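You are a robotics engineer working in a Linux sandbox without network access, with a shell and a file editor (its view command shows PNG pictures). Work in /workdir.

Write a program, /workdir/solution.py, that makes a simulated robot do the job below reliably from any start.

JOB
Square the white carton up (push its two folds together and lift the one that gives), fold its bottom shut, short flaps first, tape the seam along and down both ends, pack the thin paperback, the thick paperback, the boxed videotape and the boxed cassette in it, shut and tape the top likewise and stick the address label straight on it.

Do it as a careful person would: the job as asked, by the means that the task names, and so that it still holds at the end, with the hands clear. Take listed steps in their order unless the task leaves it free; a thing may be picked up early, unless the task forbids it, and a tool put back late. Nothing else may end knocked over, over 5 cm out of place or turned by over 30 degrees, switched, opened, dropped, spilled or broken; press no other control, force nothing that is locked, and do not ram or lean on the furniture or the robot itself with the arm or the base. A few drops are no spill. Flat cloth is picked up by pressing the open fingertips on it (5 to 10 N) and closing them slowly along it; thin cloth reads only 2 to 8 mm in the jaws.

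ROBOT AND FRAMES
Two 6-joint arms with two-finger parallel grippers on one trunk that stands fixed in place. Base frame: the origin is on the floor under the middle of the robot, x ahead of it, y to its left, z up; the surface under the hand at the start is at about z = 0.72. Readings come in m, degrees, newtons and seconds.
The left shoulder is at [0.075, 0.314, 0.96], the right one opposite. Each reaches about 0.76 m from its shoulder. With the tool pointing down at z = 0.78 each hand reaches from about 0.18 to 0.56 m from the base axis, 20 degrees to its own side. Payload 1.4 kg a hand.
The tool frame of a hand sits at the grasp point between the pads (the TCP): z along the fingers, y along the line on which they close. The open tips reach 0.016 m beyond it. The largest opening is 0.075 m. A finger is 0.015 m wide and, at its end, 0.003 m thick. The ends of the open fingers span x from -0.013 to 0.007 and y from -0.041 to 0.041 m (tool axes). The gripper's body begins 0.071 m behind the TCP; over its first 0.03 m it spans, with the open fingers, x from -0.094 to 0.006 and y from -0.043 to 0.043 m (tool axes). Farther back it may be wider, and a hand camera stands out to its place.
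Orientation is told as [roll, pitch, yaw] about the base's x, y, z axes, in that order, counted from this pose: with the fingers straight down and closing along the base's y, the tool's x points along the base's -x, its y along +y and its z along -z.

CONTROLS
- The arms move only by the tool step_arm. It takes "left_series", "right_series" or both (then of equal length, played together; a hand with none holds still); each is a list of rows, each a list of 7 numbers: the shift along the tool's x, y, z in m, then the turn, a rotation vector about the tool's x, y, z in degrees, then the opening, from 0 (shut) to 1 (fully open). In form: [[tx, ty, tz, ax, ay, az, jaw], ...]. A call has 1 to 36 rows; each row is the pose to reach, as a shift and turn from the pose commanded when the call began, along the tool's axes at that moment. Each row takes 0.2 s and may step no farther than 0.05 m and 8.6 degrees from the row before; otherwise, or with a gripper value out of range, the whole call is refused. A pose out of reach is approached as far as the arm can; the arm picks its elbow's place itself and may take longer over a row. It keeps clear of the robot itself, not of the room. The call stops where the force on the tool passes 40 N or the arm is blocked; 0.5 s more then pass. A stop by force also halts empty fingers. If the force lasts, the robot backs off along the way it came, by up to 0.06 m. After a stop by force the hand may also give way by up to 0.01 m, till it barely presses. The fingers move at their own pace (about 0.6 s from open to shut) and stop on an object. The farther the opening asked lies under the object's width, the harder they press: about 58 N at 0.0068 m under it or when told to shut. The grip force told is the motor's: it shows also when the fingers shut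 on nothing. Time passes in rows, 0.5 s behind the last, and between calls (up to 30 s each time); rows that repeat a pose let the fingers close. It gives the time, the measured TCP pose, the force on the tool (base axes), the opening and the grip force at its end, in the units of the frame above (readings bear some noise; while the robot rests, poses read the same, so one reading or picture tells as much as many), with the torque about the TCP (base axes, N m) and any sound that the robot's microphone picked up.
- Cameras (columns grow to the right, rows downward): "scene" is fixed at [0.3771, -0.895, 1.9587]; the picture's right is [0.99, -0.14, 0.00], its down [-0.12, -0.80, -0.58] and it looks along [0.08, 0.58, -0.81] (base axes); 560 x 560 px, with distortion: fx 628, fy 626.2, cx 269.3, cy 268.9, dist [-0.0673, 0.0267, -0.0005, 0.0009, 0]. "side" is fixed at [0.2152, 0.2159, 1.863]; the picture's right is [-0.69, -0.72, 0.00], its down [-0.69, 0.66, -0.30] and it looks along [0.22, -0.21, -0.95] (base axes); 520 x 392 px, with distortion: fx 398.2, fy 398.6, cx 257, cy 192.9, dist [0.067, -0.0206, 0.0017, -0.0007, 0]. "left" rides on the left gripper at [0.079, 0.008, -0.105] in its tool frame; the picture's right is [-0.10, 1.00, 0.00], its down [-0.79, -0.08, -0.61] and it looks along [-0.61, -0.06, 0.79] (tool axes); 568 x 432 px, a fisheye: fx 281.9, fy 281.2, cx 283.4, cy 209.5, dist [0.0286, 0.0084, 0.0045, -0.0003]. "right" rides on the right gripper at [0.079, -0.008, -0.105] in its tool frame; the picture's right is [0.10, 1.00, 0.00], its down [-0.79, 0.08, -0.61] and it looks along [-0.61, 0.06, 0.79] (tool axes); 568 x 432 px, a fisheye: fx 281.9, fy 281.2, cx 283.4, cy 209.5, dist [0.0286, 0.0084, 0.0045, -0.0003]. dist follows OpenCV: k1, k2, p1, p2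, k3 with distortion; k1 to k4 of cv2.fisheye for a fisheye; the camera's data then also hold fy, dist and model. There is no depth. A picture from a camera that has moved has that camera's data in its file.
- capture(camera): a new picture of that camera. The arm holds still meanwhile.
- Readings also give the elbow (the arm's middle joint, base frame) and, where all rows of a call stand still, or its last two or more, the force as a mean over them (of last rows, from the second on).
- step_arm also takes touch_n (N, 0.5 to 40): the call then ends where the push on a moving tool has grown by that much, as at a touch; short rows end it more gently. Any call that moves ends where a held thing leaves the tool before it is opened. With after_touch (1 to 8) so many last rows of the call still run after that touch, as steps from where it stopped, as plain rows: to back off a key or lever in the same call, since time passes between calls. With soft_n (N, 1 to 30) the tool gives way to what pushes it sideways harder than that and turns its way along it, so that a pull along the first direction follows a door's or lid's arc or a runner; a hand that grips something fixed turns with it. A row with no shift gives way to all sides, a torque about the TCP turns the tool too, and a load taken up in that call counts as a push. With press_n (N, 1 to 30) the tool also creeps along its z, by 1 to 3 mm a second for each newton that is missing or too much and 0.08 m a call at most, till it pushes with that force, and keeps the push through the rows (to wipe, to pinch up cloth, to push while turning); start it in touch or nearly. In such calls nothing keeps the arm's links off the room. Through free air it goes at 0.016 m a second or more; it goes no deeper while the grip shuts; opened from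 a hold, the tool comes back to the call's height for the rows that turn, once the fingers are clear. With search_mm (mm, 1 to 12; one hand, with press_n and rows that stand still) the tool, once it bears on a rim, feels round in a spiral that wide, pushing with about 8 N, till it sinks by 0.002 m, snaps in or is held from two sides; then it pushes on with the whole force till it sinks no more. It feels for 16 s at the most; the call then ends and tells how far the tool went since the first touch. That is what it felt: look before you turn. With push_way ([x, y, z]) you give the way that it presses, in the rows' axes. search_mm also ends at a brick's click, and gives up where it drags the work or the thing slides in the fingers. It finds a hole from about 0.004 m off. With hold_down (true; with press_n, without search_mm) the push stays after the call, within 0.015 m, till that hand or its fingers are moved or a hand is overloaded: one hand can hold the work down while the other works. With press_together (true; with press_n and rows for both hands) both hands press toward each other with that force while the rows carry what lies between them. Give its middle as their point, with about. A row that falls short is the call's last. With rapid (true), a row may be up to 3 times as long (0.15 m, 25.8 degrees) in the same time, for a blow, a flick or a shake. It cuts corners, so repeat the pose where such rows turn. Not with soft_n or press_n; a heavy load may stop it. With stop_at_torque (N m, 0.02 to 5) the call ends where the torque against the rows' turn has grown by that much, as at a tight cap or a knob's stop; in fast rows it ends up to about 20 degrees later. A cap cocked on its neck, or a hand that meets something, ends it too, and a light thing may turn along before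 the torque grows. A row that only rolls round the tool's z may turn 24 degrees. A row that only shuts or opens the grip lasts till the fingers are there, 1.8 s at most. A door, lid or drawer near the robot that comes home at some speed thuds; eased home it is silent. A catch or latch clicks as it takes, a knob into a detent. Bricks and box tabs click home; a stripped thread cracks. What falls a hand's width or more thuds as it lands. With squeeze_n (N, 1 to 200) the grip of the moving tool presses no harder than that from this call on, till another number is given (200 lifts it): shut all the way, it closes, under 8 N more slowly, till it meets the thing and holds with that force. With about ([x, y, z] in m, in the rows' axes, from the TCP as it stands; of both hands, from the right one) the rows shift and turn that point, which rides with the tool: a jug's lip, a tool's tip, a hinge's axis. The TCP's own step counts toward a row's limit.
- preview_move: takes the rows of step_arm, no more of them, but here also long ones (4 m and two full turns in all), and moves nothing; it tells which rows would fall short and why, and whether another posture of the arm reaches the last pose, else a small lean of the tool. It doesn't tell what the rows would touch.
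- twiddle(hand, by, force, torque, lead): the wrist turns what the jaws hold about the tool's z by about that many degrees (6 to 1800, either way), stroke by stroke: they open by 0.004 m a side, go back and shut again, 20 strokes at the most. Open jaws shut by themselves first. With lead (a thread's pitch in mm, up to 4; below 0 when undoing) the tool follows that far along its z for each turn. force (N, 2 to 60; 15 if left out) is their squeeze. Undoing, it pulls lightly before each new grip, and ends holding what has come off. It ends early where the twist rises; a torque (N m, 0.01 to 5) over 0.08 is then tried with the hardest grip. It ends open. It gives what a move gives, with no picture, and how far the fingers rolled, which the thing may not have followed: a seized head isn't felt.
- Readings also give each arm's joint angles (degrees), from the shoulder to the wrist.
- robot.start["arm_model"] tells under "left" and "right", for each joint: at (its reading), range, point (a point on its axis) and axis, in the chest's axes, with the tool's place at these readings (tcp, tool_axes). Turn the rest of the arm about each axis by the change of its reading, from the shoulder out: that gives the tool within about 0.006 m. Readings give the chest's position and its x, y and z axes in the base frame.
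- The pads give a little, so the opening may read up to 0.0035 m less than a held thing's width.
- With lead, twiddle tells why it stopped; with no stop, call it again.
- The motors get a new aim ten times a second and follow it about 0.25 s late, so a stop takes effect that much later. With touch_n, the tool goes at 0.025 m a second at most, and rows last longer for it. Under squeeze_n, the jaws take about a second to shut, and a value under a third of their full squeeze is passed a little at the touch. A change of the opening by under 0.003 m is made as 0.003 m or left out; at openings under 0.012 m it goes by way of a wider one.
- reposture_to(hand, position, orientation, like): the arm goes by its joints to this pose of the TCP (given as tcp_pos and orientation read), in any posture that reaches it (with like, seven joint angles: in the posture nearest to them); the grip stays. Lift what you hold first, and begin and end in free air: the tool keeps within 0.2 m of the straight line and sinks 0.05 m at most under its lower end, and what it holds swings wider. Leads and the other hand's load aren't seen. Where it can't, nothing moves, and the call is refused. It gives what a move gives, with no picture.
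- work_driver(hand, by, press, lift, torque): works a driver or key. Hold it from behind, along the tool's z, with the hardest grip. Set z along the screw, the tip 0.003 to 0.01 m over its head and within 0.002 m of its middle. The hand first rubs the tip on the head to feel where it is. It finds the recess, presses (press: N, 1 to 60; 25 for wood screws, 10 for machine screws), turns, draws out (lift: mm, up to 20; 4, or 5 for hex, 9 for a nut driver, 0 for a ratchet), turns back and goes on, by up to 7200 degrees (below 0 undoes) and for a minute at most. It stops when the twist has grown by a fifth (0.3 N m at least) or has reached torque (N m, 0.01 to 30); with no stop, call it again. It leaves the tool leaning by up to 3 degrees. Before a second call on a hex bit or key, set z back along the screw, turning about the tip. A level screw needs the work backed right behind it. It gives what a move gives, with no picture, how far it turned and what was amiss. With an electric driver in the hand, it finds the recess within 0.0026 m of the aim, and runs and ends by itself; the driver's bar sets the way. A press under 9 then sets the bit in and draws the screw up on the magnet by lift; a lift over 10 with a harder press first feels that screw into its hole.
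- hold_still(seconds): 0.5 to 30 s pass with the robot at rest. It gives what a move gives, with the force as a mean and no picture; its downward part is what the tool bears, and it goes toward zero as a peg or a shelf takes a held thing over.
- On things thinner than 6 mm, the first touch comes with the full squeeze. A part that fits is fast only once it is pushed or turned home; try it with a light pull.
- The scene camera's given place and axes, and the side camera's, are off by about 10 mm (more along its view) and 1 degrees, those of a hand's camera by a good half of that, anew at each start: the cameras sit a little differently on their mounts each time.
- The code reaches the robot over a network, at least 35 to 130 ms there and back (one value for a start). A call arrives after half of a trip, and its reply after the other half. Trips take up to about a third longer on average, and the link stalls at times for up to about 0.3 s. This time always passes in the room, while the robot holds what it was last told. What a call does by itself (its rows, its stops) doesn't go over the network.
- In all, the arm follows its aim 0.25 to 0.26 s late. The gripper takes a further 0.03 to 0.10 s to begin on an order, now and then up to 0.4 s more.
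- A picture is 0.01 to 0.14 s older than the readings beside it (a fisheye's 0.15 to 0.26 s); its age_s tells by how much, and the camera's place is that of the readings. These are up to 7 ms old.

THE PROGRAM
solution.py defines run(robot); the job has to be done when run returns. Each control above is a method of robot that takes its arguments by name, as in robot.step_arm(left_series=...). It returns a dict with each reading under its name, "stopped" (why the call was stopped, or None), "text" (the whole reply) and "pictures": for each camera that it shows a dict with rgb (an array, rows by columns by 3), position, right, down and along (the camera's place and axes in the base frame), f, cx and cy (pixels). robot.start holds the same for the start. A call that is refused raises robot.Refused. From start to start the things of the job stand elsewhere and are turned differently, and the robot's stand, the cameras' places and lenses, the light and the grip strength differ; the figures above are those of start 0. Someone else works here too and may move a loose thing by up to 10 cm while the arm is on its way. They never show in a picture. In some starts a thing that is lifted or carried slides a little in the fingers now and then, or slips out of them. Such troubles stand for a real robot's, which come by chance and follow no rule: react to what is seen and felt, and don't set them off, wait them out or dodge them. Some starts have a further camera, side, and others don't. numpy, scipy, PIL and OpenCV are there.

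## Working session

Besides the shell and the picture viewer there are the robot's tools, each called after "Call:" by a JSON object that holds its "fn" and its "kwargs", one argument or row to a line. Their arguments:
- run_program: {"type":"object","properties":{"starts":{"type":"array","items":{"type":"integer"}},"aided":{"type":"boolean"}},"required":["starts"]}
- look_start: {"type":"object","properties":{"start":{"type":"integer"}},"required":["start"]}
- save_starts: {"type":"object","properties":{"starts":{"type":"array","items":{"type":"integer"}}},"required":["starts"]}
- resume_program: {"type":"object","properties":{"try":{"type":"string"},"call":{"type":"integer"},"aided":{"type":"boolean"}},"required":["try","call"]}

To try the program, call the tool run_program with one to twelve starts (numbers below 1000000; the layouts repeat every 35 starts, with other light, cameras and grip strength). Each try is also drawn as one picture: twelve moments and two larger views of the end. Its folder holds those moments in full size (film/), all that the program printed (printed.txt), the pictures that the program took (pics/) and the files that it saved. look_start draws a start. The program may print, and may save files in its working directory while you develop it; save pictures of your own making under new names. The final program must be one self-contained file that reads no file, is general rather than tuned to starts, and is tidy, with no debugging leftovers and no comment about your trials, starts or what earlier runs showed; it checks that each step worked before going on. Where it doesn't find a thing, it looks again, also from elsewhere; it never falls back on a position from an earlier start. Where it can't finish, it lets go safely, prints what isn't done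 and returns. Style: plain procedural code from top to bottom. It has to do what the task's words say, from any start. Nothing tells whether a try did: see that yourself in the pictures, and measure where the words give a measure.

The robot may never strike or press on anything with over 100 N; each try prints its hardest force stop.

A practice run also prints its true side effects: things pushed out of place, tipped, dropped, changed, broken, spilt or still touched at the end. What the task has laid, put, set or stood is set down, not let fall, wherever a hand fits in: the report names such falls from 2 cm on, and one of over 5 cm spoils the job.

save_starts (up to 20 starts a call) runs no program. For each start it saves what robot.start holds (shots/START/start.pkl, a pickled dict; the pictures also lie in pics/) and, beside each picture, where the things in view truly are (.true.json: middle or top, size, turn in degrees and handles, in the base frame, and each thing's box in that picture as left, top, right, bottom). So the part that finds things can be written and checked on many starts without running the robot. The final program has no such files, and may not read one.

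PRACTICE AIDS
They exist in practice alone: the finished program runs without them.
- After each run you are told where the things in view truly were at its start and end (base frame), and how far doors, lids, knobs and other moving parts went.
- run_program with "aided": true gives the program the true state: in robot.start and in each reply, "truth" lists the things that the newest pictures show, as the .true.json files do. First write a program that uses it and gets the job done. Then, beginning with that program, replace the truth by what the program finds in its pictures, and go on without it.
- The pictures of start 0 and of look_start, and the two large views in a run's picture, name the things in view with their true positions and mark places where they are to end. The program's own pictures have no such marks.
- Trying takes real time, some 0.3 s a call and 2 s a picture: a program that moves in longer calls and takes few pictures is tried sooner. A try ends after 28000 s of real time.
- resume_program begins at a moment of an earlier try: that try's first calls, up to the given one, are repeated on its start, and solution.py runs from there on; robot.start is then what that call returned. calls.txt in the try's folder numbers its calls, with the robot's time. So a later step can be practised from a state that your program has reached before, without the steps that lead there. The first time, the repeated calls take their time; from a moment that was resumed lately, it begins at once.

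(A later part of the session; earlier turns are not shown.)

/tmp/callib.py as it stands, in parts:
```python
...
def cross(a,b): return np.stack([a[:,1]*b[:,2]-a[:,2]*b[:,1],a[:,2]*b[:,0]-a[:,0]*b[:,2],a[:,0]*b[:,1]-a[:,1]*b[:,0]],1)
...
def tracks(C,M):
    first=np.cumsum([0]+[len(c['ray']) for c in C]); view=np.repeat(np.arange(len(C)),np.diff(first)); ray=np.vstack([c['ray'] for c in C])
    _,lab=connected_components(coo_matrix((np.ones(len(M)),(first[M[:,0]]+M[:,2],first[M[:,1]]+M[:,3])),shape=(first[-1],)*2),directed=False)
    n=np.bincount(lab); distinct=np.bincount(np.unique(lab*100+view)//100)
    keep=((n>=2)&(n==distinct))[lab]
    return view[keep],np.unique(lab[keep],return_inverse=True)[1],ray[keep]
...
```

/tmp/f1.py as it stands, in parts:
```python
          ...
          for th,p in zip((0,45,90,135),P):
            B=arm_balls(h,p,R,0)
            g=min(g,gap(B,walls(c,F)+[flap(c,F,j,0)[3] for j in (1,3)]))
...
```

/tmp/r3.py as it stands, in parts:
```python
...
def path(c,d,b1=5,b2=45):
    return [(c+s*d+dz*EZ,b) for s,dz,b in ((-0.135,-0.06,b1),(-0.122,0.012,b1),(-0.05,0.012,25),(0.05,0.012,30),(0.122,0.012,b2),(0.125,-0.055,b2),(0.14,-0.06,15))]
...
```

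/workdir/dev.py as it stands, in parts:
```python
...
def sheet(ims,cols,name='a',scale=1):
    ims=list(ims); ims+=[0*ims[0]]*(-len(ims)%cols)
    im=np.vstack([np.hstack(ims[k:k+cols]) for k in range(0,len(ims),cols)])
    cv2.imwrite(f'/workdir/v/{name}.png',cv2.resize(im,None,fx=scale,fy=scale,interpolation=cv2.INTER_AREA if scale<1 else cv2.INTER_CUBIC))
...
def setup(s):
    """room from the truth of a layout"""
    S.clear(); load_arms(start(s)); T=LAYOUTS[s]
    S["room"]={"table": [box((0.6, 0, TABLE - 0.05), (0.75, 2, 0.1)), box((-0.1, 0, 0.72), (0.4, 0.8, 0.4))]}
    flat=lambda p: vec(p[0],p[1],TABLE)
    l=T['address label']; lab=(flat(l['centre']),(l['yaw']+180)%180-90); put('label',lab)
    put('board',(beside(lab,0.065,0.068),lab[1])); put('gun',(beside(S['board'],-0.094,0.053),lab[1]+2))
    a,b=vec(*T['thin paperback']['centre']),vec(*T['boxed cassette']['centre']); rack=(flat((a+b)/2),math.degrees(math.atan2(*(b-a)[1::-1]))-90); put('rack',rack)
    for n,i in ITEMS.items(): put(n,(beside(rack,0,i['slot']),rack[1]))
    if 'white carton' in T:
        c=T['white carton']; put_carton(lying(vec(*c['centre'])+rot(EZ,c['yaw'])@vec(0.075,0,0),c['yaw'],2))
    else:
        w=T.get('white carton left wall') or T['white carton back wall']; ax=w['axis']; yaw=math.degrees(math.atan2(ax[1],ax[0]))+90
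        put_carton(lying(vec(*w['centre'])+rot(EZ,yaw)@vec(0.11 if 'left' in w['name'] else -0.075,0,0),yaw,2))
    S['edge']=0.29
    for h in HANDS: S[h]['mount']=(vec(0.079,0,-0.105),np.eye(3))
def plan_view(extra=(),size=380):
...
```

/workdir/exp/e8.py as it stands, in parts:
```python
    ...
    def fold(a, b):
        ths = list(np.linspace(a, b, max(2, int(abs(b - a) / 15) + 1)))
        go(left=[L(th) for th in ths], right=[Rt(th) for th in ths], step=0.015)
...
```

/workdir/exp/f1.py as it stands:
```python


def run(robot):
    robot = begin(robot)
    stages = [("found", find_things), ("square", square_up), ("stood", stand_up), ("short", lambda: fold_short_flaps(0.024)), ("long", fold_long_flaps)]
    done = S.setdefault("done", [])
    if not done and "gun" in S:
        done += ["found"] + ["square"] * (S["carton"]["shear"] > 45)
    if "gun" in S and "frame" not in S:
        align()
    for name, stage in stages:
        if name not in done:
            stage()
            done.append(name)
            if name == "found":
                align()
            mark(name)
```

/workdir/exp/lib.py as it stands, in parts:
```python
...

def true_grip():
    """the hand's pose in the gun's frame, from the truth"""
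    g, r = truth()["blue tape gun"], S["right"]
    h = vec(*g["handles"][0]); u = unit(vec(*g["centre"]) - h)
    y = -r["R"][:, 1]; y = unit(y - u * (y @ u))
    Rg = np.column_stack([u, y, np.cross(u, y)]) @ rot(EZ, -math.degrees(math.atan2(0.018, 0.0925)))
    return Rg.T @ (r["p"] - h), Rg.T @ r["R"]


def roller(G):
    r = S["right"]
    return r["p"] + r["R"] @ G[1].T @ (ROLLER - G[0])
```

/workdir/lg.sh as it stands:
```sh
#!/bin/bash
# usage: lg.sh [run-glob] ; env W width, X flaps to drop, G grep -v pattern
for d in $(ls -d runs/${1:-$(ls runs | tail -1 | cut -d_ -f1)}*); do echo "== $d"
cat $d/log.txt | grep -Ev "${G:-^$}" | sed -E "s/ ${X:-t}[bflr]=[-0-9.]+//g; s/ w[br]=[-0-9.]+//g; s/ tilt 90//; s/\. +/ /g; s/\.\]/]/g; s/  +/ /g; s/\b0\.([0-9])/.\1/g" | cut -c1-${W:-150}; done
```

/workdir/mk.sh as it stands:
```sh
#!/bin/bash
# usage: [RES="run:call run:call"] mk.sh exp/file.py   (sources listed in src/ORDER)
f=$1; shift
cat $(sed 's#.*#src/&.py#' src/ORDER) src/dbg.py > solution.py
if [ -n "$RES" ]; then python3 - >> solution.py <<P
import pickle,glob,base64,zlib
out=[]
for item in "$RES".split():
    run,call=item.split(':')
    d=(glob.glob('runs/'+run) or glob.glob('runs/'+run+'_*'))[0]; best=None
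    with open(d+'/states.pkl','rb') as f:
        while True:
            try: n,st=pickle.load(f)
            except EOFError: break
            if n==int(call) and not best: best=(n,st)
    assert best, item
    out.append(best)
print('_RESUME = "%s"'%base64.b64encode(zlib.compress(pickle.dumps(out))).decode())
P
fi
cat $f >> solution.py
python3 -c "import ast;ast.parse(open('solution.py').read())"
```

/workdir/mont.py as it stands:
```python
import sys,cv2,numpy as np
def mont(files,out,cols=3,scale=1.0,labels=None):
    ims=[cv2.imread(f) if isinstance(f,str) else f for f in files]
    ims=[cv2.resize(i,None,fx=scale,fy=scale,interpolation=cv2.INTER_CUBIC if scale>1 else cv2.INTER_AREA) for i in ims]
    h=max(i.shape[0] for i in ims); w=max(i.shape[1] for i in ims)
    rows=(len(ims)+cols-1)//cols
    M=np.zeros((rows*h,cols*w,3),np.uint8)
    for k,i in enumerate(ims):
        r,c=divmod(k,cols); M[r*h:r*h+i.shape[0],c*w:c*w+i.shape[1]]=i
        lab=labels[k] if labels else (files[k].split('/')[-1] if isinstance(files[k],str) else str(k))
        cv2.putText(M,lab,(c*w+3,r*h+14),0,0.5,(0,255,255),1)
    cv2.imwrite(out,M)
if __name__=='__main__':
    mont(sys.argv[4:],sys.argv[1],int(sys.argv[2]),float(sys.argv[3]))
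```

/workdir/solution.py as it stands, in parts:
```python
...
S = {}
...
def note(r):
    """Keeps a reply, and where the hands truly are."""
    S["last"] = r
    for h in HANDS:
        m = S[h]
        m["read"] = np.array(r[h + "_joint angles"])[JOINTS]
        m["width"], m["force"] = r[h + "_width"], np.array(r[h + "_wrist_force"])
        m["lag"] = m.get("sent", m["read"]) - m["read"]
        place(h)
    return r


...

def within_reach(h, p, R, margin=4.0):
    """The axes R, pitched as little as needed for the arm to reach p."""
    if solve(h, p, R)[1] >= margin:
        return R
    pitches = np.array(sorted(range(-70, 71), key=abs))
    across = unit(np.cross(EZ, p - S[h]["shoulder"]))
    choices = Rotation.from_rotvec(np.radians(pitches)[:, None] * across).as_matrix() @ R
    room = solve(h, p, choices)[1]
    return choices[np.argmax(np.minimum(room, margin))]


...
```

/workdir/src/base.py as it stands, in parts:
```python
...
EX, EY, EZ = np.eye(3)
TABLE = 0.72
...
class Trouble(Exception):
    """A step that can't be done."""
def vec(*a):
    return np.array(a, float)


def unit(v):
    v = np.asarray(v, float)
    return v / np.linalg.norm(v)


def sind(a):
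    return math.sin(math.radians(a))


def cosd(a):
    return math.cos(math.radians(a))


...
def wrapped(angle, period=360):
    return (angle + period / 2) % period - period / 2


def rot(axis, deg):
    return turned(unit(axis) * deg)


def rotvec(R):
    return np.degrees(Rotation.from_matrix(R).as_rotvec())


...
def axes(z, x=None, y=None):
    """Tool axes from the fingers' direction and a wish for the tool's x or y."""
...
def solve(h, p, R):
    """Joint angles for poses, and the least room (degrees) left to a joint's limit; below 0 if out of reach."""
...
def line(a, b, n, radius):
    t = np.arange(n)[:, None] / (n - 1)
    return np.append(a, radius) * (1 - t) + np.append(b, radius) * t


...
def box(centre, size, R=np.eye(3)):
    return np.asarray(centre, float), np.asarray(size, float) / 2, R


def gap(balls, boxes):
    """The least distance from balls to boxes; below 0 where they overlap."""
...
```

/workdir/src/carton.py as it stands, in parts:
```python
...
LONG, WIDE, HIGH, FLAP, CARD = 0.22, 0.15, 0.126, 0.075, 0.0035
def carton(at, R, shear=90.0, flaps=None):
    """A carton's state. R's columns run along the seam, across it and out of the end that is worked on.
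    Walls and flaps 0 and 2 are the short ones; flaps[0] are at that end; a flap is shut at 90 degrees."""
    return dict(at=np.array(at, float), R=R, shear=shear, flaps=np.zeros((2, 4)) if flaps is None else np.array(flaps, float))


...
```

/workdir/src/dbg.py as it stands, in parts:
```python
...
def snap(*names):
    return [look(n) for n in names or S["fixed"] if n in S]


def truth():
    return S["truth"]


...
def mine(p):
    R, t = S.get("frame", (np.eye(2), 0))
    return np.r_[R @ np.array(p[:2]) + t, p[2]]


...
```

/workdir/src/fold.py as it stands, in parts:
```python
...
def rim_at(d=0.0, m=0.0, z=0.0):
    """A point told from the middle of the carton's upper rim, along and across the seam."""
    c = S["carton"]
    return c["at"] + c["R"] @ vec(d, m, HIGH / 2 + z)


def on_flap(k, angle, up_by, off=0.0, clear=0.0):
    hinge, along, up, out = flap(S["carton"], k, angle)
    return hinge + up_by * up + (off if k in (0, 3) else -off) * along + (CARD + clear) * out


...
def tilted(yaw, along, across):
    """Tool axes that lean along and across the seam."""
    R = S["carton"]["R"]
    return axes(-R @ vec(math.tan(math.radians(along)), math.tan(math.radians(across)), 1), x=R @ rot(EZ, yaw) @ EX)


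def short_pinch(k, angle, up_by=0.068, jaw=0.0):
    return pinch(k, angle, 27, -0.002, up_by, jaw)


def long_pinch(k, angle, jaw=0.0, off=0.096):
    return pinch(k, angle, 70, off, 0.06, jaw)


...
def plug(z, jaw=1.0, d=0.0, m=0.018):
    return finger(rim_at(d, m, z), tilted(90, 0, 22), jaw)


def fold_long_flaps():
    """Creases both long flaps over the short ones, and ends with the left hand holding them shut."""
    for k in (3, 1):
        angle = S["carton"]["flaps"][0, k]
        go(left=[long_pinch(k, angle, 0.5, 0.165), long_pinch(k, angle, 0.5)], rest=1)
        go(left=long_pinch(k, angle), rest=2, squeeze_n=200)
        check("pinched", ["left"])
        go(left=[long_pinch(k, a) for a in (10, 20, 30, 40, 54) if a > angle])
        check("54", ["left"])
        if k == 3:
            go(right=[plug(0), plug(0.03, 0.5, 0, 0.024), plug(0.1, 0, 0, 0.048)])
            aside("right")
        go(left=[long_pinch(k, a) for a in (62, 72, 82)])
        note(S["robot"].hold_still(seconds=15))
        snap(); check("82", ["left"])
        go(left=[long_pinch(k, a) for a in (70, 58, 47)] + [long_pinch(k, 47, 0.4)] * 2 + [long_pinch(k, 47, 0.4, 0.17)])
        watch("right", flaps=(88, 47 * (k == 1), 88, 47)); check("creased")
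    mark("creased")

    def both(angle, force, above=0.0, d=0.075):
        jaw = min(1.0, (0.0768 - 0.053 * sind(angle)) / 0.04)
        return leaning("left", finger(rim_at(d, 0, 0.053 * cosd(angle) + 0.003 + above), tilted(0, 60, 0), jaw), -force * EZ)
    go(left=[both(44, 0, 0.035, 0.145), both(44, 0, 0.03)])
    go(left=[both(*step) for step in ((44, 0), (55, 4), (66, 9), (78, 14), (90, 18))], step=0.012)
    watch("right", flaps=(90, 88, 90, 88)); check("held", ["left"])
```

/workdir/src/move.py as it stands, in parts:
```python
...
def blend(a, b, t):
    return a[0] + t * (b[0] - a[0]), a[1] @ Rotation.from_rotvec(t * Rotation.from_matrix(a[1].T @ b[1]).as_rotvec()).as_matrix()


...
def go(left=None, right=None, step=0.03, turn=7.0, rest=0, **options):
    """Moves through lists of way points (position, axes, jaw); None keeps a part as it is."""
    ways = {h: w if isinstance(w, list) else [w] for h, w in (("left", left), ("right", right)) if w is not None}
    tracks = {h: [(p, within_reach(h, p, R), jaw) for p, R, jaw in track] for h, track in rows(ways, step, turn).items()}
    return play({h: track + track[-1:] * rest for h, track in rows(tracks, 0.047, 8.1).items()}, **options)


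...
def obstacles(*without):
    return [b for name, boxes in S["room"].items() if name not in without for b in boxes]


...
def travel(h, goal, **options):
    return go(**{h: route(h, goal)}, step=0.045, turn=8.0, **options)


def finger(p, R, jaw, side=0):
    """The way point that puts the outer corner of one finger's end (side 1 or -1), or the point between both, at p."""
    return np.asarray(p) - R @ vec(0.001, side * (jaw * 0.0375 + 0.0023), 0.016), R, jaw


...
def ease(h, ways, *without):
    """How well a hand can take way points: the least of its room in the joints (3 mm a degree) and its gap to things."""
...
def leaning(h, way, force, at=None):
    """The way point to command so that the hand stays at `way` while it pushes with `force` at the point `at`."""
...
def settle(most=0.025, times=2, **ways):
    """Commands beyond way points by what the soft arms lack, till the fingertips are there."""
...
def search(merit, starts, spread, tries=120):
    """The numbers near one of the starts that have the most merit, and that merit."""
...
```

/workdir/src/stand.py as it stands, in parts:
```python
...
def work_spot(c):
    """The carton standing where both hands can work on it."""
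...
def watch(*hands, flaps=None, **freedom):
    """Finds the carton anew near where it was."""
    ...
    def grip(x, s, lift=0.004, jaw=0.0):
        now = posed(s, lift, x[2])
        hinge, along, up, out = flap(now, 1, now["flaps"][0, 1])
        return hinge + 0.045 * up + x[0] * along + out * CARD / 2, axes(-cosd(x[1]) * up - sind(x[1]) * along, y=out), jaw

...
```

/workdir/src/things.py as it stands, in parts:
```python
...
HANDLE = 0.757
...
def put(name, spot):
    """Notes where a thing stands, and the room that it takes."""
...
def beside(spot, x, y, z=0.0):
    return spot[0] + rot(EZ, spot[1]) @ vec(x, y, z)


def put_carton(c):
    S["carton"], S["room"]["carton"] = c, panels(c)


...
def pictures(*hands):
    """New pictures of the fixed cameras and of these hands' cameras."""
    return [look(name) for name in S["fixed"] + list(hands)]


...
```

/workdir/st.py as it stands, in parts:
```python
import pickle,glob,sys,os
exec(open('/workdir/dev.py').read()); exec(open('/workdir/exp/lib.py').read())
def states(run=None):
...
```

```bash
cd /workdir; W=200 ./lg.sh
```

```text
== runs/064_start9cat: runs/064_start9/log.txt: No such file or directory
```

```bash
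cd /workdir; sed -i 's/\["square"\] \* (S\["carton"\]\["shear"\] > 45)/["square"] * int(S["carton"]["shear"] > 45)/' exp/f1.py; RES="063_start9:85" ./mk.sh exp/f1.py
cat > dry.py <<'E'
"""dry run of solution.py from its embedded resume state(s) with a perfect robot and no pictures"""
import sys, os, pickle, base64, zlib, numpy as np, traceback, time
os.makedirs('/tmp/dry', exist_ok=True); src = open('/workdir/solution.py').read(); os.chdir('/tmp/dry')
def dry(k):
    G = {}; exec(compile(src, '/workdir/solution.py', 'exec'), G); S = G['S']
    sts = pickle.loads(zlib.decompress(base64.b64decode(G['_RESUME'])))
    if k >= len(sts): return False
    n, st = sts[k]; warn = {}
    def where():
        return '<'.join(f"{f.name}:{f.lineno}" for f in traceback.extract_stack()[::-1] if f.filename.endswith('solution.py') and f.name not in ('play', 'go', 'call', 'run', '<lambda>', 'travel', '<listcomp>', '<dictcomp>'))[:70]
    class R:
        Refused = RuntimeError
        start = st['last']; t = st['last']['time']; calls = 0; pics = 0
        def reply(s):
            r = dict(stopped=None, text='heard: rip snap', time=round(s.t, 1)); s.calls += 1
            for h in G['HANDS']:
                q = np.zeros(7); q[G['JOINTS']] = S[h]['sent']
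                r.update({h + '_joint angles': q, h + '_width': max(S[h]['jaw'] * 0.075, S[h].get('dry width', 0.003)), h + '_wrist_force': np.zeros(3)})
            return r
        def step_arm(s, left_series=None, right_series=None, **o):
            for h, rows in (('left', left_series), ('right', right_series)):
                if rows:
                    a = np.array([[0] * 7] + rows); d = np.diff(a, axis=0)
                    assert np.isfinite(a).all() and len(rows) <= 36 and np.linalg.norm(d[:, :3], axis=1).max() <= 0.05 and 0 <= a[:, 6].min() and a[:, 6].max() <= 1, rows
                    if max(np.linalg.norm(G['rotvec'](G['turned'](p[3:6]).T @ G['turned'](q[3:6]))) for p, q in zip(a, a[1:])) > 8.6: warn[where()] = 'TURN'
            s.t += 0.5 + 0.2 * len(left_series or right_series); return s.reply()
        def hold_still(s, seconds): s.t += seconds; return s.reply()
    wr = G['within_reach']
    play = G['play']
    def played(tracks, **o):
        for h, tr in tracks.items():
            room = min(G['solve'](h, p, Rr)[1] for p, Rr, j in tr)
            g = {name: min(G['gap'](G['arm_balls'](h, p, Rr, j), b) for p, Rr, j in tr[::2]) for name, b in S['room'].items() if name not in ('carton', 'table') and b}
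            near = min(g, key=g.get)
            if room < 4.5 or g[near] < 0.004: warn[where() + ' ' + h[0]] = f"room {room:.0f} {near} {g[near]*1000:.0f}"
        ends = {h: tracks[h][-1] if h in tracks else S[h]['aim'] + (S[h]['jaw'],) for h in G['HANDS']}
        b = G['between'](*[G['arm_balls'](h, *w) for h, w in ends.items()])
        if b < 0.012: warn[where() + ' arms'] = f"{b*1000:.0f}"
        return play(tracks, **o)
    r = R()
    def look(name): r.pics += 1; return dict(name=name)
    G.update(play=played, look=look, has_moved=lambda *a, **k: False, fit_carton=lambda cams, c, **k: dict(c, seen=0.9),
             spot_of=lambda name, cams, centre, reach, yaw=0, *a, **k: (G['vec'](centre[0], centre[1], 0.72), yaw), log=lambda *a: print(*a) if os.environ.get('V') else None, check=lambda *a, **k: None, tt=lambda *a: None)
    if os.path.exists('/workdir/dry_extra.py'): exec(open('/workdir/dry_extra.py').read(), G)
    t = time.time()
    try: G['run'](r)
    except Exception: print(''.join(traceback.format_exc().splitlines(True)[-7:]))
    for w, v in warn.items(): print('  ', w, v)
    print(f"dry {k}: calls {r.calls} pictures {r.pics} sim {r.t:.0f}s cpu {time.time() - t:.0f}s done {S.get('done')}")
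    return True
k = 0
while dry(k): k += 1
E
python3 dry.py
```

```text
dry 0: calls 40 pictures 31 sim 251s cpu 2s done ['found', 'square', 'stood', 'short', 'long']
```

Call:
{"fn": "resume_program", "kwargs": {
  "try": "063_start9",
  "call": 85,
  "aided": true
}}

```text
start 9: the program ran to its end; ended at 273 s after 72 calls; force stops 0; side effects: post carton back bottom is still touched; post carton front bottom is still touched; picture: runs/065_start9/film.png
truly, at the start (base frame, m): white carton middle [0.495, 0.045, 0.722], turned -90.0 degrees; thin paperback middle [0.639, 0.417, 0.782], turned -132.0 degrees; white carton inside top [0.437, 0.045, 0.798], turned -90.0 degrees; thick paperback middle [0.601, 0.375, 0.783], turned -132.0 degrees; boxed videotape middle [0.561, 0.331, 0.78], turned -132.0 degrees; boxed cassette middle [0.525, 0.292, 0.763], turned -132.0 degrees; address label middle [0.445, -0.448, 0.803], turned -90.0 degrees; white carton back bottom flap middle [0.393, -0.105, 0.731], turned to 0.0 degrees (shut 90.0, open 0.0); white carton front bottom flap middle [0.393, 0.045, 0.722], turned to 0.0 degrees (shut 90.0, open 0.0); white carton left bottom flap middle [0.397, 0.08, 0.728], turned to 0.0 degrees (shut 90.0, open 0.0); white carton back wall middle [0.494, -0.105, 0.731], turned to 178.0 degrees (shut 90.0, open 0.0); white carton left wall middle [0.495, 0.08, 0.728], turned to 2.0 degrees (shut 90.0, open 0.0); white carton back top flap middle [0.596, -0.105, 0.731], turned to 0.0 degrees (shut 90.0, open 0.0); white carton front top flap middle [0.596, 0.045, 0.722], turned to 0.0 degrees (shut 90.0, open 0.0); white carton left top flap middle [0.592, 0.08, 0.728], turned to 0.0 degrees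 (shut 90.0, open 0.0); blue tape gun middle [0.508, -0.306, 0.757], turned 2.0 degrees
truly, at the end (base frame, m): white carton middle [0.409, -0.072, 0.859], turned -56.0 degrees; thin paperback middle [0.639, 0.417, 0.782], turned -132.0 degrees; white carton inside top [0.472, -0.029, 0.916], turned -56.0 degrees; thick paperback middle [0.601, 0.375, 0.783], turned -132.0 degrees; boxed videotape middle [0.561, 0.331, 0.78], turned -132.0 degrees; boxed cassette middle [0.525, 0.292, 0.763], turned -132.0 degrees; address label middle [0.445, -0.448, 0.803], turned -90.0 degrees; white carton left bottom flap middle [0.431, 0.032, 0.918], turned to 90.0 degrees (shut 90.0, open 0.0); white carton left wall middle [0.409, 0.064, 0.859], turned to 89.9 degrees (shut 90.0, open 0.0); white carton back bottom flap middle [0.504, -0.007, 0.922], turned to 90.3 degrees (shut 90.0, open 0.0); white carton front bottom flap middle [0.441, -0.05, 0.922], turned to 90.3 degrees (shut 90.0, open 0.0); white carton back wall middle [0.536, 0.015, 0.859], turned to 90.1 degrees (shut 90.0, open 0.0); white carton right bottom flap middle [0.514, -0.089, 0.918], turned to 90.0 degrees (shut 90.0, open 0.0); white carton left top flap middle [0.409, 0.064, 0.761], turned to -0.4 degrees (shut 90.0, open 0.0); white carton back top flap middle [0.536, 0.015, 0.758], turned to 0.6 degrees (shut 90.0, open 0.0); white carton right wall middle [0.536, -0.121, 0.859], turned to 89.9 degrees (shut 90.0, open 0.0)
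truly, parts that move: white carton back bottom flap turns from 90 (shut) to 0 (open) degrees: 0 at the start, -9.8 to 90.3 on the way, 90.3 at the end; white carton front bottom flap turns from 90 (shut) to 0 (open) degrees: 0 at the start, -7.6 to 90.3 on the way, 90.3 at the end; white carton left bottom flap turns from 90 (shut) to 0 (open) degrees: 0 at the start, 0 to 105.4 on the way, 90 at the end; white carton back wall turns from 90 (shut) to 0 (open) degrees: 178 at the start, 90.1 to 178 on the way, 90.1 at the end; white carton left wall turns from 90 (shut) to 0 (open) degrees: 2 at the start, 2 to 89.9 on the way, 89.9 at the end; white carton back top flap turns from 90 (shut) to 0 (open) degrees: 0 at the start, 0 to 3 on the way, 0.6 at the end; white carton front top flap turns from 90 (shut) to 0 (open) degrees: 0 at the start, -0.2 to 3.2 on the way, 0.5 at the end; white carton left top flap turns from 90 (shut) to 0 (open) degrees: 0 at the start, -0.4 to 0 on the way, -0.4 at the end
```

```bash
cd /workdir; W=200 ./lg.sh
```

```text
== runs/065_start9
 stand [ .03 40 28 ] -.0024 [ .445 -.015 .858] 138.0 .0736
 width .0086
 [stood] t=156.2 n=95 at [460 -16 858] az 136.5 sh 76 fl [ 0 2 1 -0] seen .80 | err [ 0 -1 -1] -.2 | b1 f1 l0 l76 r-0
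#### mark stood call 95 t 156.2
 [pinched] t=164.9 n=98 at [460 -16 858] az 136.5 sh 76 fl [ 0 2 1 -0] seen .80 | err [ 0 -1 -1] -.2 | b1 f1 l0 l76 r-0
 r tip [110 -9 50] err [ 1 -1 0] rerr [ 0 -0 1] F [ 0 -9 4] w .0026
 [50] t=169.5 n=99 at [460 -16 858] az 136.5 sh 76 fl [ 0 2 1 -0] seen .80 | err [ 3 -2 -1] 3.8 tilt 88 | b1 f-8 l47 l80 r-0
 r tip [66 -2 35] err [-3 -3 3] rerr [-2 2 0] F [0 0 4] w .0026
 [creased 0] t=172.6 n=104 at [452 -18 858] az 130.6 sh 81 fl [24 2 0 -0] seen .81 | err [-0 -2 -1] -.2 | b1 f-1 l23 l82 r-0
 [pinched] t=178.6 n=107 at [452 -18 858] az 130.6 sh 81 fl [24 2 0 -0] seen .81 | err [-4 -1 -1] -.2 | b1 f-1 l23 l82 r0
 r tip [-111 -7 53] err [2 1 3] rerr [-0 -1 -0] F [4 9 0] w .0026
 [50] t=183.2 n=108 at [452 -18 858] az 130.6 sh 81 fl [24 2 0 -0] seen .81 | err [-3 2 -1] -.2 | b-6 f-1 l23 l82 r47
 r tip [-67 -15 33] err [ 4 -1 1] rerr [-1 -2 0] F [1 0 4] w .003
 [creased 2] t=184.8 n=112 at [462 -15 858] az 127.7 sh 84 fl [24 3 24 -2] seen .83 | err [-1 -2 -1] -.0 | b-2 f-1 l23 l84 r25
 [bear] t=191.2 n=116 at [462 -17 858] az 127.1 sh 87 fl [103 2 23 -2] seen .90 | err [ 2 0 -1] .4 | b-2 f-1 l103 l88 r26
 l tip [66 3 -5] err [-28 -10 56] rerr [-6 13 -2] F [ 6 3 17] w .0
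 [pressed] t=198.1 n=119 at [462 -17 858] az 125.5 sh 88 fl [102 0 110 -3] seen .90 | err [ 2 -2 -1] -.3 | b-2 f-1 l103 l89 r115
 r tip [-40 2 -25] err [ 4 -12 8] rerr [-3 -1 0] F [ 0 -4 4] w .0452
 [slid] t=200.8 n=122 at [461 -18 858] az 125.8 sh 88 fl [102 1 110 -2] seen .90 | err [ 1 -1 -1] .0 | b-2 f-1 l103 l89 r91
 r tip [-7 13 -3] err [-4 -4 3] rerr [-1 1 1] F [-1 -4 2] w .0749
 [plugged] t=205.8 n=128 at [460 -14 857] az 125.8 sh 88 fl [104 1 110 -2] seen .92 | err [ 2 -1 -1] .1 | b-2 f-1 l105 l89 r98
 r tip [ 2 20 -18] err [ 1 -2 6] rerr [-1 -0 0] F [-0 0 5] w .0749
#### mark short call 128 t 205.8
 [pinched] t=209.5 n=130 at [460 -14 857] az 125.8 sh 88 fl [104 1 110 -2] seen .92 | err [ 3 -2 -1] .1 | b-3 f-1 l105 l89 r98
 l tip [ 79 -76 50] err [-0 2 -3] rerr [ 0 -1 -0] F [3 3 0] w .0026
 [54] t=212.1 n=131 at [460 -14 857] az 125.8 sh 88 fl [104 1 110 -2] seen .92 | err [ 3 -4 -1] -.9 | b52 f-1 l105 l88 r98
 l tip [ 78 -34 33] err [-1 -1 -0] rerr [1 0 0] F [ 0 -1 5] w .0026
 [82] t=235.2 n=137 at [460 -14 857] az 125.8 sh 88 fl [104 1 110 -2] seen .92 | err [ 3 -6 -1] -.9 tilt 89 | b77 f-1 l88 l87 r89
 l tip [ 77 -21 16] err [-2 1 8] rerr [ 1 2 -0] F [ 1 -1 2] w .0026
 [creased] t=238.3 n=141 at [481 -12 857] az 126.2 sh 88 fl [86 -0 88 44] seen .86 | err [-1 -2 -2] -.6 | b44 f-1 l84 l87 r89
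 [pinched] t=242.9 n=143 at [481 -12 857] az 126.2 sh 88 fl [86 -0 88 44] seen .86 | err [-0 -1 -2] -.6 | b43 f0 l84 l87 r89
 l tip [84 78 51] err [-0 0 -3] rerr [-0 -0 -0] F [3 1 0] w .0026
 [54] t=245.4 n=144 at [481 -12 857] az 126.2 sh 88 fl [86 -0 88 44] seen .86 | err [ 2 4 -6] .4 tilt 91 | b37 f51 l87 l90 r87
 l tip [84 30 36] err [-0 -2 3] rerr [-3 1 -0] F [3 3 3] w .0026
 [82] t=262.9 n=148 at [481 -12 857] az 126.2 sh 88 fl [86 -0 88 44] seen .86 | err [-0 1 -4] .4 | b37 f82 l89 l90 r89
 l tip [84 22 11] err [-0 -0 2] rerr [-1 1 -0] F [1 2 5] w .0026
 [creased] t=266.1 n=152 at [477 -21 857] az 125.2 sh 90 fl [88 48 88 38] seen .83 | err [-1 -1 -2] -.6 | b38 f47 l87 l89 r86
#### mark creased call 152 t 266.1
 [held] t=272.4 n=157 at [476 -21 857] az 124.9 sh 90 fl [90 91 90 90] seen .91 | err [-1 -2 -2] .2 | b90 f90 l90 l90 r90
 l tip [70 -1 6] err [-51 -16 59] rerr [-6 17 -3] F [-0 -1 18] w .0436
#### mark long call 157 t 272.4
```

```bash
cd /workdir; sed -i 's/box((-0.1, 0, 0.72), (0.4, 0.8, 0.4))/box((-0.1, 0, 0.68), (0.4, 0.8, 0.4))/' src/move.py dev.py
cat > src/gun.py <<'E'


# ---------------------------------------------------------------- handling the tape gun

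ROLLER = vec(0.234, -0.033, 0.002)
GUN_BALLS = np.vstack([line((-0.05, 0, 0), (0.05, 0, 0), 6, 0.014), line((0.16, -0.02, 0), (0.228, -0.022, 0), 4, 0.025)]
                      + [[0.129 + 0.025 * cosd(a), 0.027 + 0.025 * sind(a), 0, 0.029] for a in range(0, 360, 45)])


def gun_grip(x, slope, side):
    """A hand's pose in the gun's frame; side is -1 where the hand's camera is over the tape roll."""
    return vec(x, 0, -0.004), axes((cosd(slope), 0, -sind(slope)), y=side * EY)


PLAIN_GRIP, TAPING_GRIP = gun_grip(0.018, 90, 1), gun_grip(0.04, 90, -1)


def over_gun(spot, grip, lift=0.0, jaw=0.0):
    R = rot(EZ, spot[1])
    return spot[0] + R @ grip[0] + (HANDLE - TABLE + lift) * EZ, R @ grip[1], jaw


def gun_balls(spot, lift=0.0):
    return np.c_[GUN_BALLS[:, :3] @ rot(EZ, spot[1]).T + spot[0] + (HANDLE - TABLE + lift) * EZ, GUN_BALLS[:, 3]]


def parking():
    """A place on the board where the gun lies turned so far that the hand can also take it the other way round."""
    board, things = S["board"], obstacles("table", "gun", "board")

    def spot(x):
        return beside(board, x[0], x[1]), board[1] + x[2]

    def merit(x):
        rests = vec((0.1, 0.02), (0.15, 0.02)) @ rot(EZ, x[2])[:2, :2].T + x[:2]
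        ways = [over_gun(spot(x), grip, lift, 0.6) for grip in (PLAIN_GRIP, TAPING_GRIP) for lift in (0, 0.06)]
        return min(gap(gun_balls(spot(x)), things), ease("right", ways, "table", "gun", "board"), (vec(0.165, 0.13) - np.abs(rests)).min(), 0.02)
    starts = [(x, y, yaw) for x, y in ((-0.19, -0.03), (-0.19, 0.0), (-0.17, 0.02)) for yaw in (35, 50, 65, 80)]
    starts += [(x, y, yaw) for x, y in ((0, 0.1), (0.04, 0.1), (-0.04, 0.12)) for yaw in (-50, -65, -80)]
    x, room = search(merit, starts, (0.015, 0.015, 6), 200)
    log("   parking", x, room)
    return spot(x)
E
echo gun >> src/ORDER
cat > /tmp/t2.py <<'E'
exec(open('/workdir/dev.py').read())
out=[]
log=lambda *a:out.append("%d:%s %.0f %.3f"%(s,(a[1][:2]*100).round(),a[1][2],a[2]))
ims=[]
for s in range(35):
    setup(s); c=work_spot(carton((0,0,0),np.eye(3),90,[[90]*4,[0]*4])); put_carton(c)
    put('gun',parking()); out[-1]+=' '+str((c['at'][:2]*1000).round())
    im=plan_view(size=300)[25:,20:-10]; cv2.putText(im,str(s),(3,14),0,0.5,(0,0,0)); ims.append(im)
print('; '.join(out).replace('  ',' ').replace('. ',' ').replace('.]',']'))
sheet(ims,5)
E
rm -f v/a.png; python3 /tmp/t2.py
```

```text
0:[-20  0] 33 0.020 [445 -15]; 1:[-20  0] 33 0.020 [445 -15]; 2:[5 9] -65 0.020 [445 -15]; 3:[-20  0] 33 0.020 [445 -15]; 4:[ 2 14] -63 0.020 [445 -15]; 5:[5 9] -65 0.020 [445 -15]; 6:[-20 -1] 42 0.020 [445  9]; 7:[ 3 13] -70 0.020 [445 -15]; 8:[-19 -2] 56 0.017 [445 -15]; 9:[ 2 13] -65 0.020 [445 -15]; 10:[ 2 14] -63 0.020 [445 -15]; 11:[-20 -1] 41 0.020 [445 -15]; 12:[ 2 13] -65 0.020 [445 -15]; 13:[-18 -4] 62 0.013 [444 -6]; 14:[ 5 11] -70 0.020 [445 -15]; 15:[5 8] -65 0.020 [445 -15]; 16:[-20  0] 33 0.020 [445 -15]; 17:[ 4 11] -63 0.020 [445 -15]; 18:[-20 -1] 41 0.020 [445 -15]; 19:[-20  0] 33 0.020 [445 -15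]; 20:[ 3 14] -64 0.020 [445 -15]; 21:[6 8] -70 0.020 [445 -15]; 22:[ 2 12] -64 0.020 [445 -15]; 23:[-20  0] 33 0.020 [445 -15]; 24:[-19 -2] 53 0.018 [445 -15]; 25:[-20  0] 33 0.020 [443 -30]; 26:[ 2 14] -63 0.020 [445 -15]; 27:[-20 -1] 41 0.020 [445 -15]; 28:[-20 -1] 45 0.020 [445 -15]; 29:[5 9] -65 0.020 [445 -15]; 30:[-21 -0] 36 0.020 [445 -15]; 31:[-20 -0] 39 0.020 [445 -15]; 32:[ 4 11] -70 0.020 [445 -15]; 33:[ 2 13] -65 0.020 [445 -15]; 34:[-20  0] 33 0.020 [445 -15]
```

View /workdir/v/a.png

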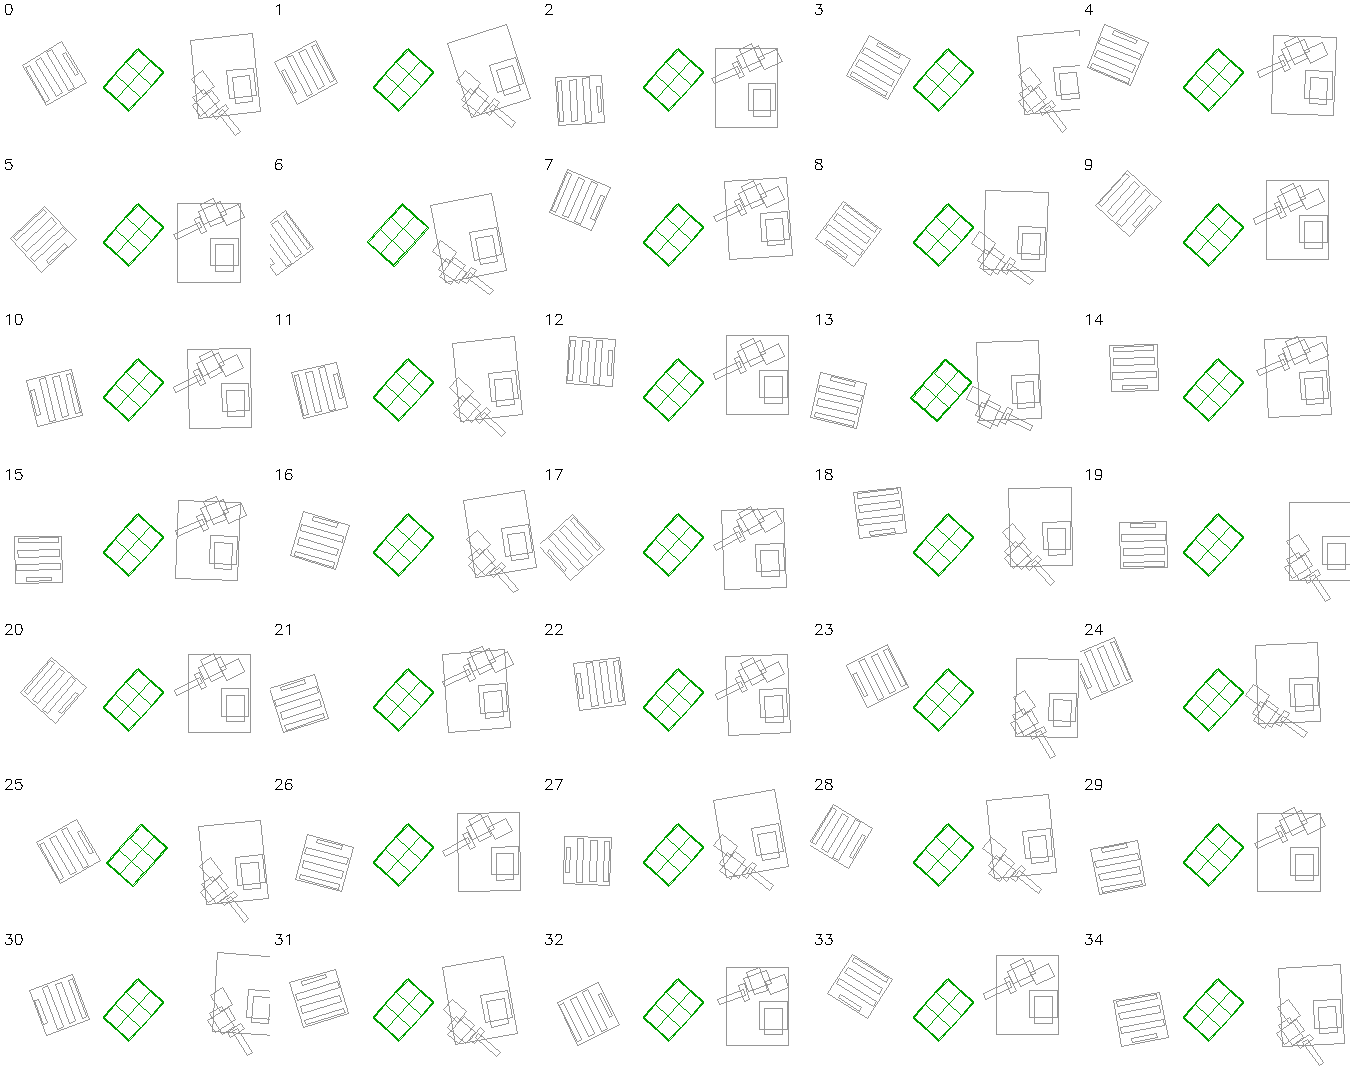

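```bash
cd /workdir; python3 - <<'E'
p='src/gun.py'; s=open(p).read()
s=s.replace('''(vec(0.165, 0.13) - np.abs(rests)).min(), 0.02)''','''(vec(0.165, 0.13) - np.abs(rests)).min(),
                   0.02 if x[2] > 0 else 0.015)''')
s+='''

def take_gun(grip):
    """Grips the gun's handle, and notes how the gun lies in the hand."""
    for _ in range(4):
        spot = S["gun"]
        travel("right", over_gun(spot, grip, 0.1, 1.0), rest=1)
        put("gun", spot_of("gun", pictures("right"), spot[0], 0.12, spot[1], 40, ["right"]))
        if np.linalg.norm(S["gun"][0] - spot[0]) > 0.02 or abs(wrapped(S["gun"][1] - spot[1])) > 8:
            continue
        spot = S["gun"]
        go(right=[over_gun(spot, grip, 0.05, 0.6), over_gun(spot, grip, 0.002, 0.6)], step=0.02, rest=1)
        settle(right=over_gun(spot, grip, 0, 0.6))
        go(right=(None, None, 0), rest=2, squeeze_n=200)
        hand, R = S["right"], rot(EZ, spot[1])
        if 0.016 < hand["width"] < 0.028:
            x, _, z = (hand["p"] - spot[0] - (HANDLE - TABLE) * EZ) @ R
            S["grip"] = vec(x, 0, z), axes((hand["R"][:, 2] @ R) * vec(1, 0, 1), y=grip[1][:, 1])
            hand["load"] = [np.c_[(GUN_BALLS[:, :3] - S["grip"][0]) @ S["grip"][1], GUN_BALLS[:, 3]]]
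            del S["room"]["gun"]
            tg("taken")
            return
        go(right=[(None, None, 0.6)] * 2 + [over_gun(spot, grip, 0.1, 0.6)])
    raise Trouble("the tape gun is not gripped")


def bearing(way):
    """The way point to command so that the hand holds the gun there."""
    return leaning("right", way, 4.5 * EZ, way[0] + way[1] @ S["grip"][1].T @ (vec(0.11, 0.01, 0) - S["grip"][0]))


def lay_gun(spot):
    go(right=[bearing(over_gun(spot, S["grip"], 0.01)), over_gun(spot, S["grip"], 0.002)], step=0.012, rest=1)
    settle(right=over_gun(spot, S["grip"]))
    go(right=[(None, None, 0.4), (None, None, 0.6), (None, None, 0.6), over_gun(spot, S["grip"], 0.1, 0.6)])
    S["right"]["load"] = []
    put("gun", spot)


def shift_gun(to):
    """Carries the gun from where it lies to another place on the board."""
    take_gun(PLAIN_GRIP)
    at, yaw = S["gun"]
    spots = [(at + t * (to[0] - at), yaw + t * wrapped(to[1] - yaw)) for t in np.linspace(0, 1, 7)]
    lift = max((0.025, 0.09), key=lambda z: min(ease("right", [over_gun(spot, S["grip"], z) for spot in spots[1:-1]], "table", "board"), 0.008))
    go(right=[bearing(over_gun(spot, S["grip"], lift)) for spot in spots], step=0.02)
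    snap(); tg("carried %g" % lift)
    lay_gun(to)
    snap(); tg("laid")


def fetch_gun():
    if "parking" not in S:
        S["parking"] = parking()
        shift_gun(S["parking"])
    take_gun(TAPING_GRIP)
    snap("right")
    go(right=bearing(over_gun(S["gun"], S["grip"], 0.1)), step=0.02, rest=1)
    snap("right"); snap(); tg("lifted")
'''
open(p,'w').write(s)
p='src/dbg.py'; s=open(p).read()
s+='''

def true_grip():
    """the hand's pose in the gun's frame, from the truth"""
    g, r = truth()["blue tape gun"], S["right"]
    h = mine(g["handles"][0]); u = unit(mine(g["centre"]) - h)
    y = r["R"][:, 1] * np.sign(S["grip"][1][1, 1]); y = unit(y - u * (y @ u))
    Rg = np.column_stack([u, y, np.cross(u, y)]) @ rot(EZ, -math.degrees(math.atan2(0.018, 0.0925)))
    return Rg.T @ (r["p"] - h), Rg.T @ r["R"]


def tg(tag):
    g = truth().get("blue tape gun")
    if not g or not g["fresh"]:
        return log("   G", tag, "unseen", "w", S["right"]["width"])
    G, mineG = true_grip(), S["grip"]
    log("   G", tag, "n", S["robot"].n, "handle", np.round(1000 * mine(g["handles"][0])), g["yaw"], g["tilt"], "w", S["right"]["width"], "grip", np.round(1000 * mineG[0]), "true", np.round(1000 * G[0]),
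        "rot", np.round(rotvec(G[1] @ mineG[1].T), 1), "err", np.round(1000 * (S["right"]["p"] - S["right"]["aim"][0])), "q", np.round(S["right"]["q"]))
'''
open(p,'w').write(s)
p='src/fold.py'; s=open(p).read()
s=s.replace('''        go(left=[long_pinch(k, a) for a in (62, 72, 82)])
''','''        go(left=[long_pinch(k, a) for a in (62, 72, 82)])
        if k == 1:
            watch("right", flaps=(88, 80, 88, 40))
            drag_to(work_spot(S["carton"]), lambda: long_pinch(1, 82))
''').replace('''def fold_long_flaps''','''def drag_to(goal, grip):
    """Moves the standing carton by a flap that the left hand holds."""
    c, ways = S["carton"], []
    for t in np.linspace(0, 1, 4)[1:]:
        S["carton"] = dict(c, **dict(zip(("at", "R"), blend((c["at"], c["R"]), (goal["at"], goal["R"]), t))))
        ways.append(grip())
    go(left=ways, step=0.015, turn=4)
    put_carton(S["carton"])


def fold_long_flaps''')
open(p,'w').write(s)
p='exp/f1.py'; s=open(p).read()
s=s.replace('("long", fold_long_flaps)]','("long", fold_long_flaps), ("gun", fetch_gun)]').replace('''    done = S''','''    S["room"]["table"][1] = box((-0.1, 0, 0.68), (0.4, 0.8, 0.4))
    done = S''')
open(p,'w').write(s)
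p='dry.py'; s=open(p).read()
s=s.replace("S[h].get('dry width', 0.003)","0.022 if 'take_gun' in where() else 0.003").replace("tt=lambda *a: None)","tt=lambda *a: None, tg=lambda *a: None)")
open(p,'w').write(s)
E
RES="065_start9:128" ./mk.sh exp/f1.py; python3 dry.py
```

```text
   drag_to:1250<fold_long_flaps:1269 l room 4 boxed cassette 167
   take_gun:1336<shift_gun:1366<fetch_gun:1379 r room 28 gun -9
   take_gun:1338<shift_gun:1366<fetch_gun:1379 r room 42 gun -12
   lay_gun:1357<shift_gun:1372<fetch_gun:1379 r room 51 board 2
   lay_gun:1359<shift_gun:1372<fetch_gun:1379 r room 37 board 2
   take_gun:1336<fetch_gun:1380 r room 7 gun 0
   take_gun:1338<fetch_gun:1380 r room 7 gun -12
dry 0: calls 27 pictures 30 sim 294s cpu 1s done ['found', 'square', 'stood', 'short', 'long', 'gun']
```

```bash
cd /workdir; cat > src/tape.py <<'E'


# ---------------------------------------------------------------- taping

def gun_way(d, z, slant, m=0.0):
    """The way point that puts the roller's middle at a point by the rim; the handle leans by slant along the seam."""
    seam, _, up = S["carton"]["R"].T
    x, y = -up * cosd(slant) - seam * sind(slant), -seam * cosd(slant) + up * sind(slant)
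    R = np.column_stack([x, y, np.cross(x, y)])
    return rim_at(d, m, z) + R @ (S["grip"][0] - ROLLER), R @ S["grip"][1], 0.0


def roller_now():
    hand, c = S["right"], S["carton"]
    return (hand["p"] + hand["R"] @ S["grip"][1].T @ (ROLLER - S["grip"][0]) - rim_at()) @ c["R"]


def side_hold(above, force, x=(0.05, -100, 70, -100)):
    R = axes(rot(EZ, x[1]) @ vec(sind(x[2]), 0, -cosd(x[2])), x=-EZ) @ rot(EZ, x[3])
    return leaning("left", finger(rim_at(x[0], -0.062, CARD + above), R, 0), force)
E
echo tape >> src/ORDER
cat > /tmp/t2.py <<'E'
exec(open('/workdir/dev.py').read())
setup(9)
def room(h,ways): 
    r=[solve(h,w[0],w[1]) for w in ways]; k=int(np.argmin([x[1] for x in r])); q=r[k][0]; lo,hi=S[h]['range'].T
    return "%3.0f(%d:j%d)"%(r[k][1],k,1+np.argmin(np.minimum(q-lo,hi-q)))
for z,name in ((0.858,'bottom'),(0.7865,'top')):
  print(name,'   x    y   az | short R | short L | far | near | hold | gun85 gun95 gun105')
  for x,y in ((0.42,-0.015),(0.45,-0.015),(0.45,-0.05),(0.48,-0.015)):
    for az in (120,130,140):
        S['carton']=carton((x,y,z),rot(EZ,az))
        out=[room('right',[short_pinch(0,0,0.125),short_pinch(0,50),short_pinch(2,0,0.125),short_pinch(2,50),plug(-0.02),plug(0.1)]),
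             room('left',[finger(on_flap(0,20,0.06,0,0.025),tilted(0,42,0),0),finger(on_flap(0,106,0.044),tilted(0,74,0),0)]),
             room('left',[long_pinch(3,0,0,0.165),long_pinch(3,0),long_pinch(3,82),long_pinch(3,47,0,0.17)]),room('left',[long_pinch(1,0,0,0.165),long_pinch(1,0),long_pinch(1,82),long_pinch(1,47,0,0.17)]),
             room('left',[finger(rim_at(0.075),tilted(0,60,0),0),finger(rim_at(0.145,0,0.075),tilted(0,60,0),0)])]
        for g in (85,95,105):
            S['grip']=gun_grip(0.04,g,-1)
            out.append(room('right',[gun_way(-0.15,-0.055,-66),gun_way(-0.1255,0,-62),gun_way(-0.1,0.0155,-25),gun_way(0,0.0155,5),gun_way(0.1,0.0155,35),gun_way(0.1255,-0.01,58),gun_way(0.1255,-0.055,66),gun_way(0.1255,-0.055,30)]))
        print(x,y,az,' '.join(out))
E
python3 /tmp/t2.py
```

```text
bottom    x    y   az | short R | short L | far | near | hold | gun85 gun95 gun105
0.42 -0.015 120 -11(0:j4)  25(1:j3)  -8(2:j4)  13(2:j4)  38(0:j3)  26(0:j4)  13(0:j4)   2(0:j4)
0.42 -0.015 130   6(2:j4)  21(1:j3)  -6(2:j4)   4(2:j4)  34(0:j3)  30(0:j5)  24(0:j4)  13(0:j4)
0.42 -0.015 140 -24(2:j4)  20(1:j3)  -1(2:j4)  -3(2:j4)  33(0:j3)  25(0:j5)  16(6:j4)   6(6:j4)
0.45 -0.015 120 -30(0:j4)  32(1:j3)  -4(2:j4)  18(2:j4)  44(0:j3)  31(0:j4)  18(0:j4)   7(0:j4)
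0.45 -0.015 130 -27(2:j4)  27(1:j3)  -3(2:j4)   9(2:j4)  39(0:j3)  31(0:j5)  25(6:j4)  14(6:j4)
0.45 -0.015 140 -41(2:j4)  25(1:j3)   1(2:j4)   2(2:j4)  37(0:j3)   4(0:j5)  17(6:j4)   7(6:j4)
0.45 -0.05 120   1(0:j4)  35(1:j3)   0(2:j4)  17(2:j4)  47(0:j3)  33(0:j5)  19(0:j4)   9(0:j4)
0.45 -0.05 130 -17(2:j4)  31(1:j3)   2(2:j4)   9(2:j4)  43(1:j3)  27(0:j5)  20(6:j4)  10(6:j4)
0.45 -0.05 140 -34(2:j4)  30(1:j3)   6(2:j4)   4(2:j4)  41(1:j3)  -3(0:j5)  13(6:j4)   2(6:j4)
0.48 -0.015 120 -43(0:j4)  38(1:j3)   0(2:j4)  19(2:j5)  50(1:j5)  36(0:j4)  23(0:j4)  13(0:j4)
0.48 -0.015 130 -45(2:j4)  33(1:j3)   1(2:j4)  13(2:j4)  45(1:j3)  27(0:j5)  25(6:j4)  16(6:j4)
0.48 -0.015 140 -61(2:j4)  30(1:j3)   4(2:j4)   7(2:j4)  42(1:j3) -34(0:j3)  -1(0:j3)   8(6:j4)
top    x    y   az | short R | short L | far | near | hold | gun85 gun95 gun105
0.42 -0.015 120  27(0:j4)  19(1:j4) -31(2:j4)  -3(2:j4)  29(1:j3)  16(0:j4)   3(0:j4)  -7(0:j4)
0.42 -0.015 130  32(5:j4)  13(1:j4) -29(2:j4) -14(2:j4)  22(1:j3)  25(6:j4)  12(6:j4)  -3(7:j4)
0.42 -0.015 140  23(2:j4)  11(1:j4) -22(2:j4) -23(2:j4)  21(1:j3)  14(6:j4)   2(6:j4)  -9(6:j4)
0.45 -0.015 120  17(0:j4)  24(1:j4) -25(2:j4)   4(2:j4)  34(1:j3)  22(0:j4)   9(0:j4)  -1(0:j4)
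0.45 -0.015 130  20(2:j4)  17(1:j4) -23(2:j4)  -7(2:j4)  27(1:j3)  25(6:j4)  13(6:j4)  -1(7:j4)
0.45 -0.015 140   4(2:j4)  14(1:j4) -18(2:j4) -16(2:j4)  24(1:j3)  -5(0:j5)   2(6:j4)  -8(6:j4)
0.45 -0.05 120  31(0:j4)  24(1:j4) -19(2:j4)   4(2:j4)  36(1:j3)  24(0:j4)  11(0:j4)  -0(7:j4)
0.45 -0.05 130  26(2:j4)  19(1:j4) -16(2:j4)  -6(2:j4)  30(1:j3)  19(6:j4)   7(6:j4)  -5(7:j4)
0.45 -0.05 140  13(2:j4)  18(1:j4) -11(2:j4) -13(2:j4)  28(1:j3) -21(0:j3)  -4(6:j4) -14(6:j4)
0.48 -0.015 120   3(0:j4)  28(1:j4) -18(2:j4)  10(2:j4)  40(1:j3)  28(0:j4)  15(0:j4)   5(0:j4)
0.48 -0.015 130  -2(2:j4)  21(1:j4) -18(2:j4)  -1(2:j4)  32(1:j3)  23(0:j5)  14(6:j4)   1(7:j4)
0.48 -0.015 140 -30(2:j4)  18(1:j4) -14(2:j4) -10(2:j4)  29(1:j3) -40(0:j3) -22(0:j3)  -6(6:j4)
```

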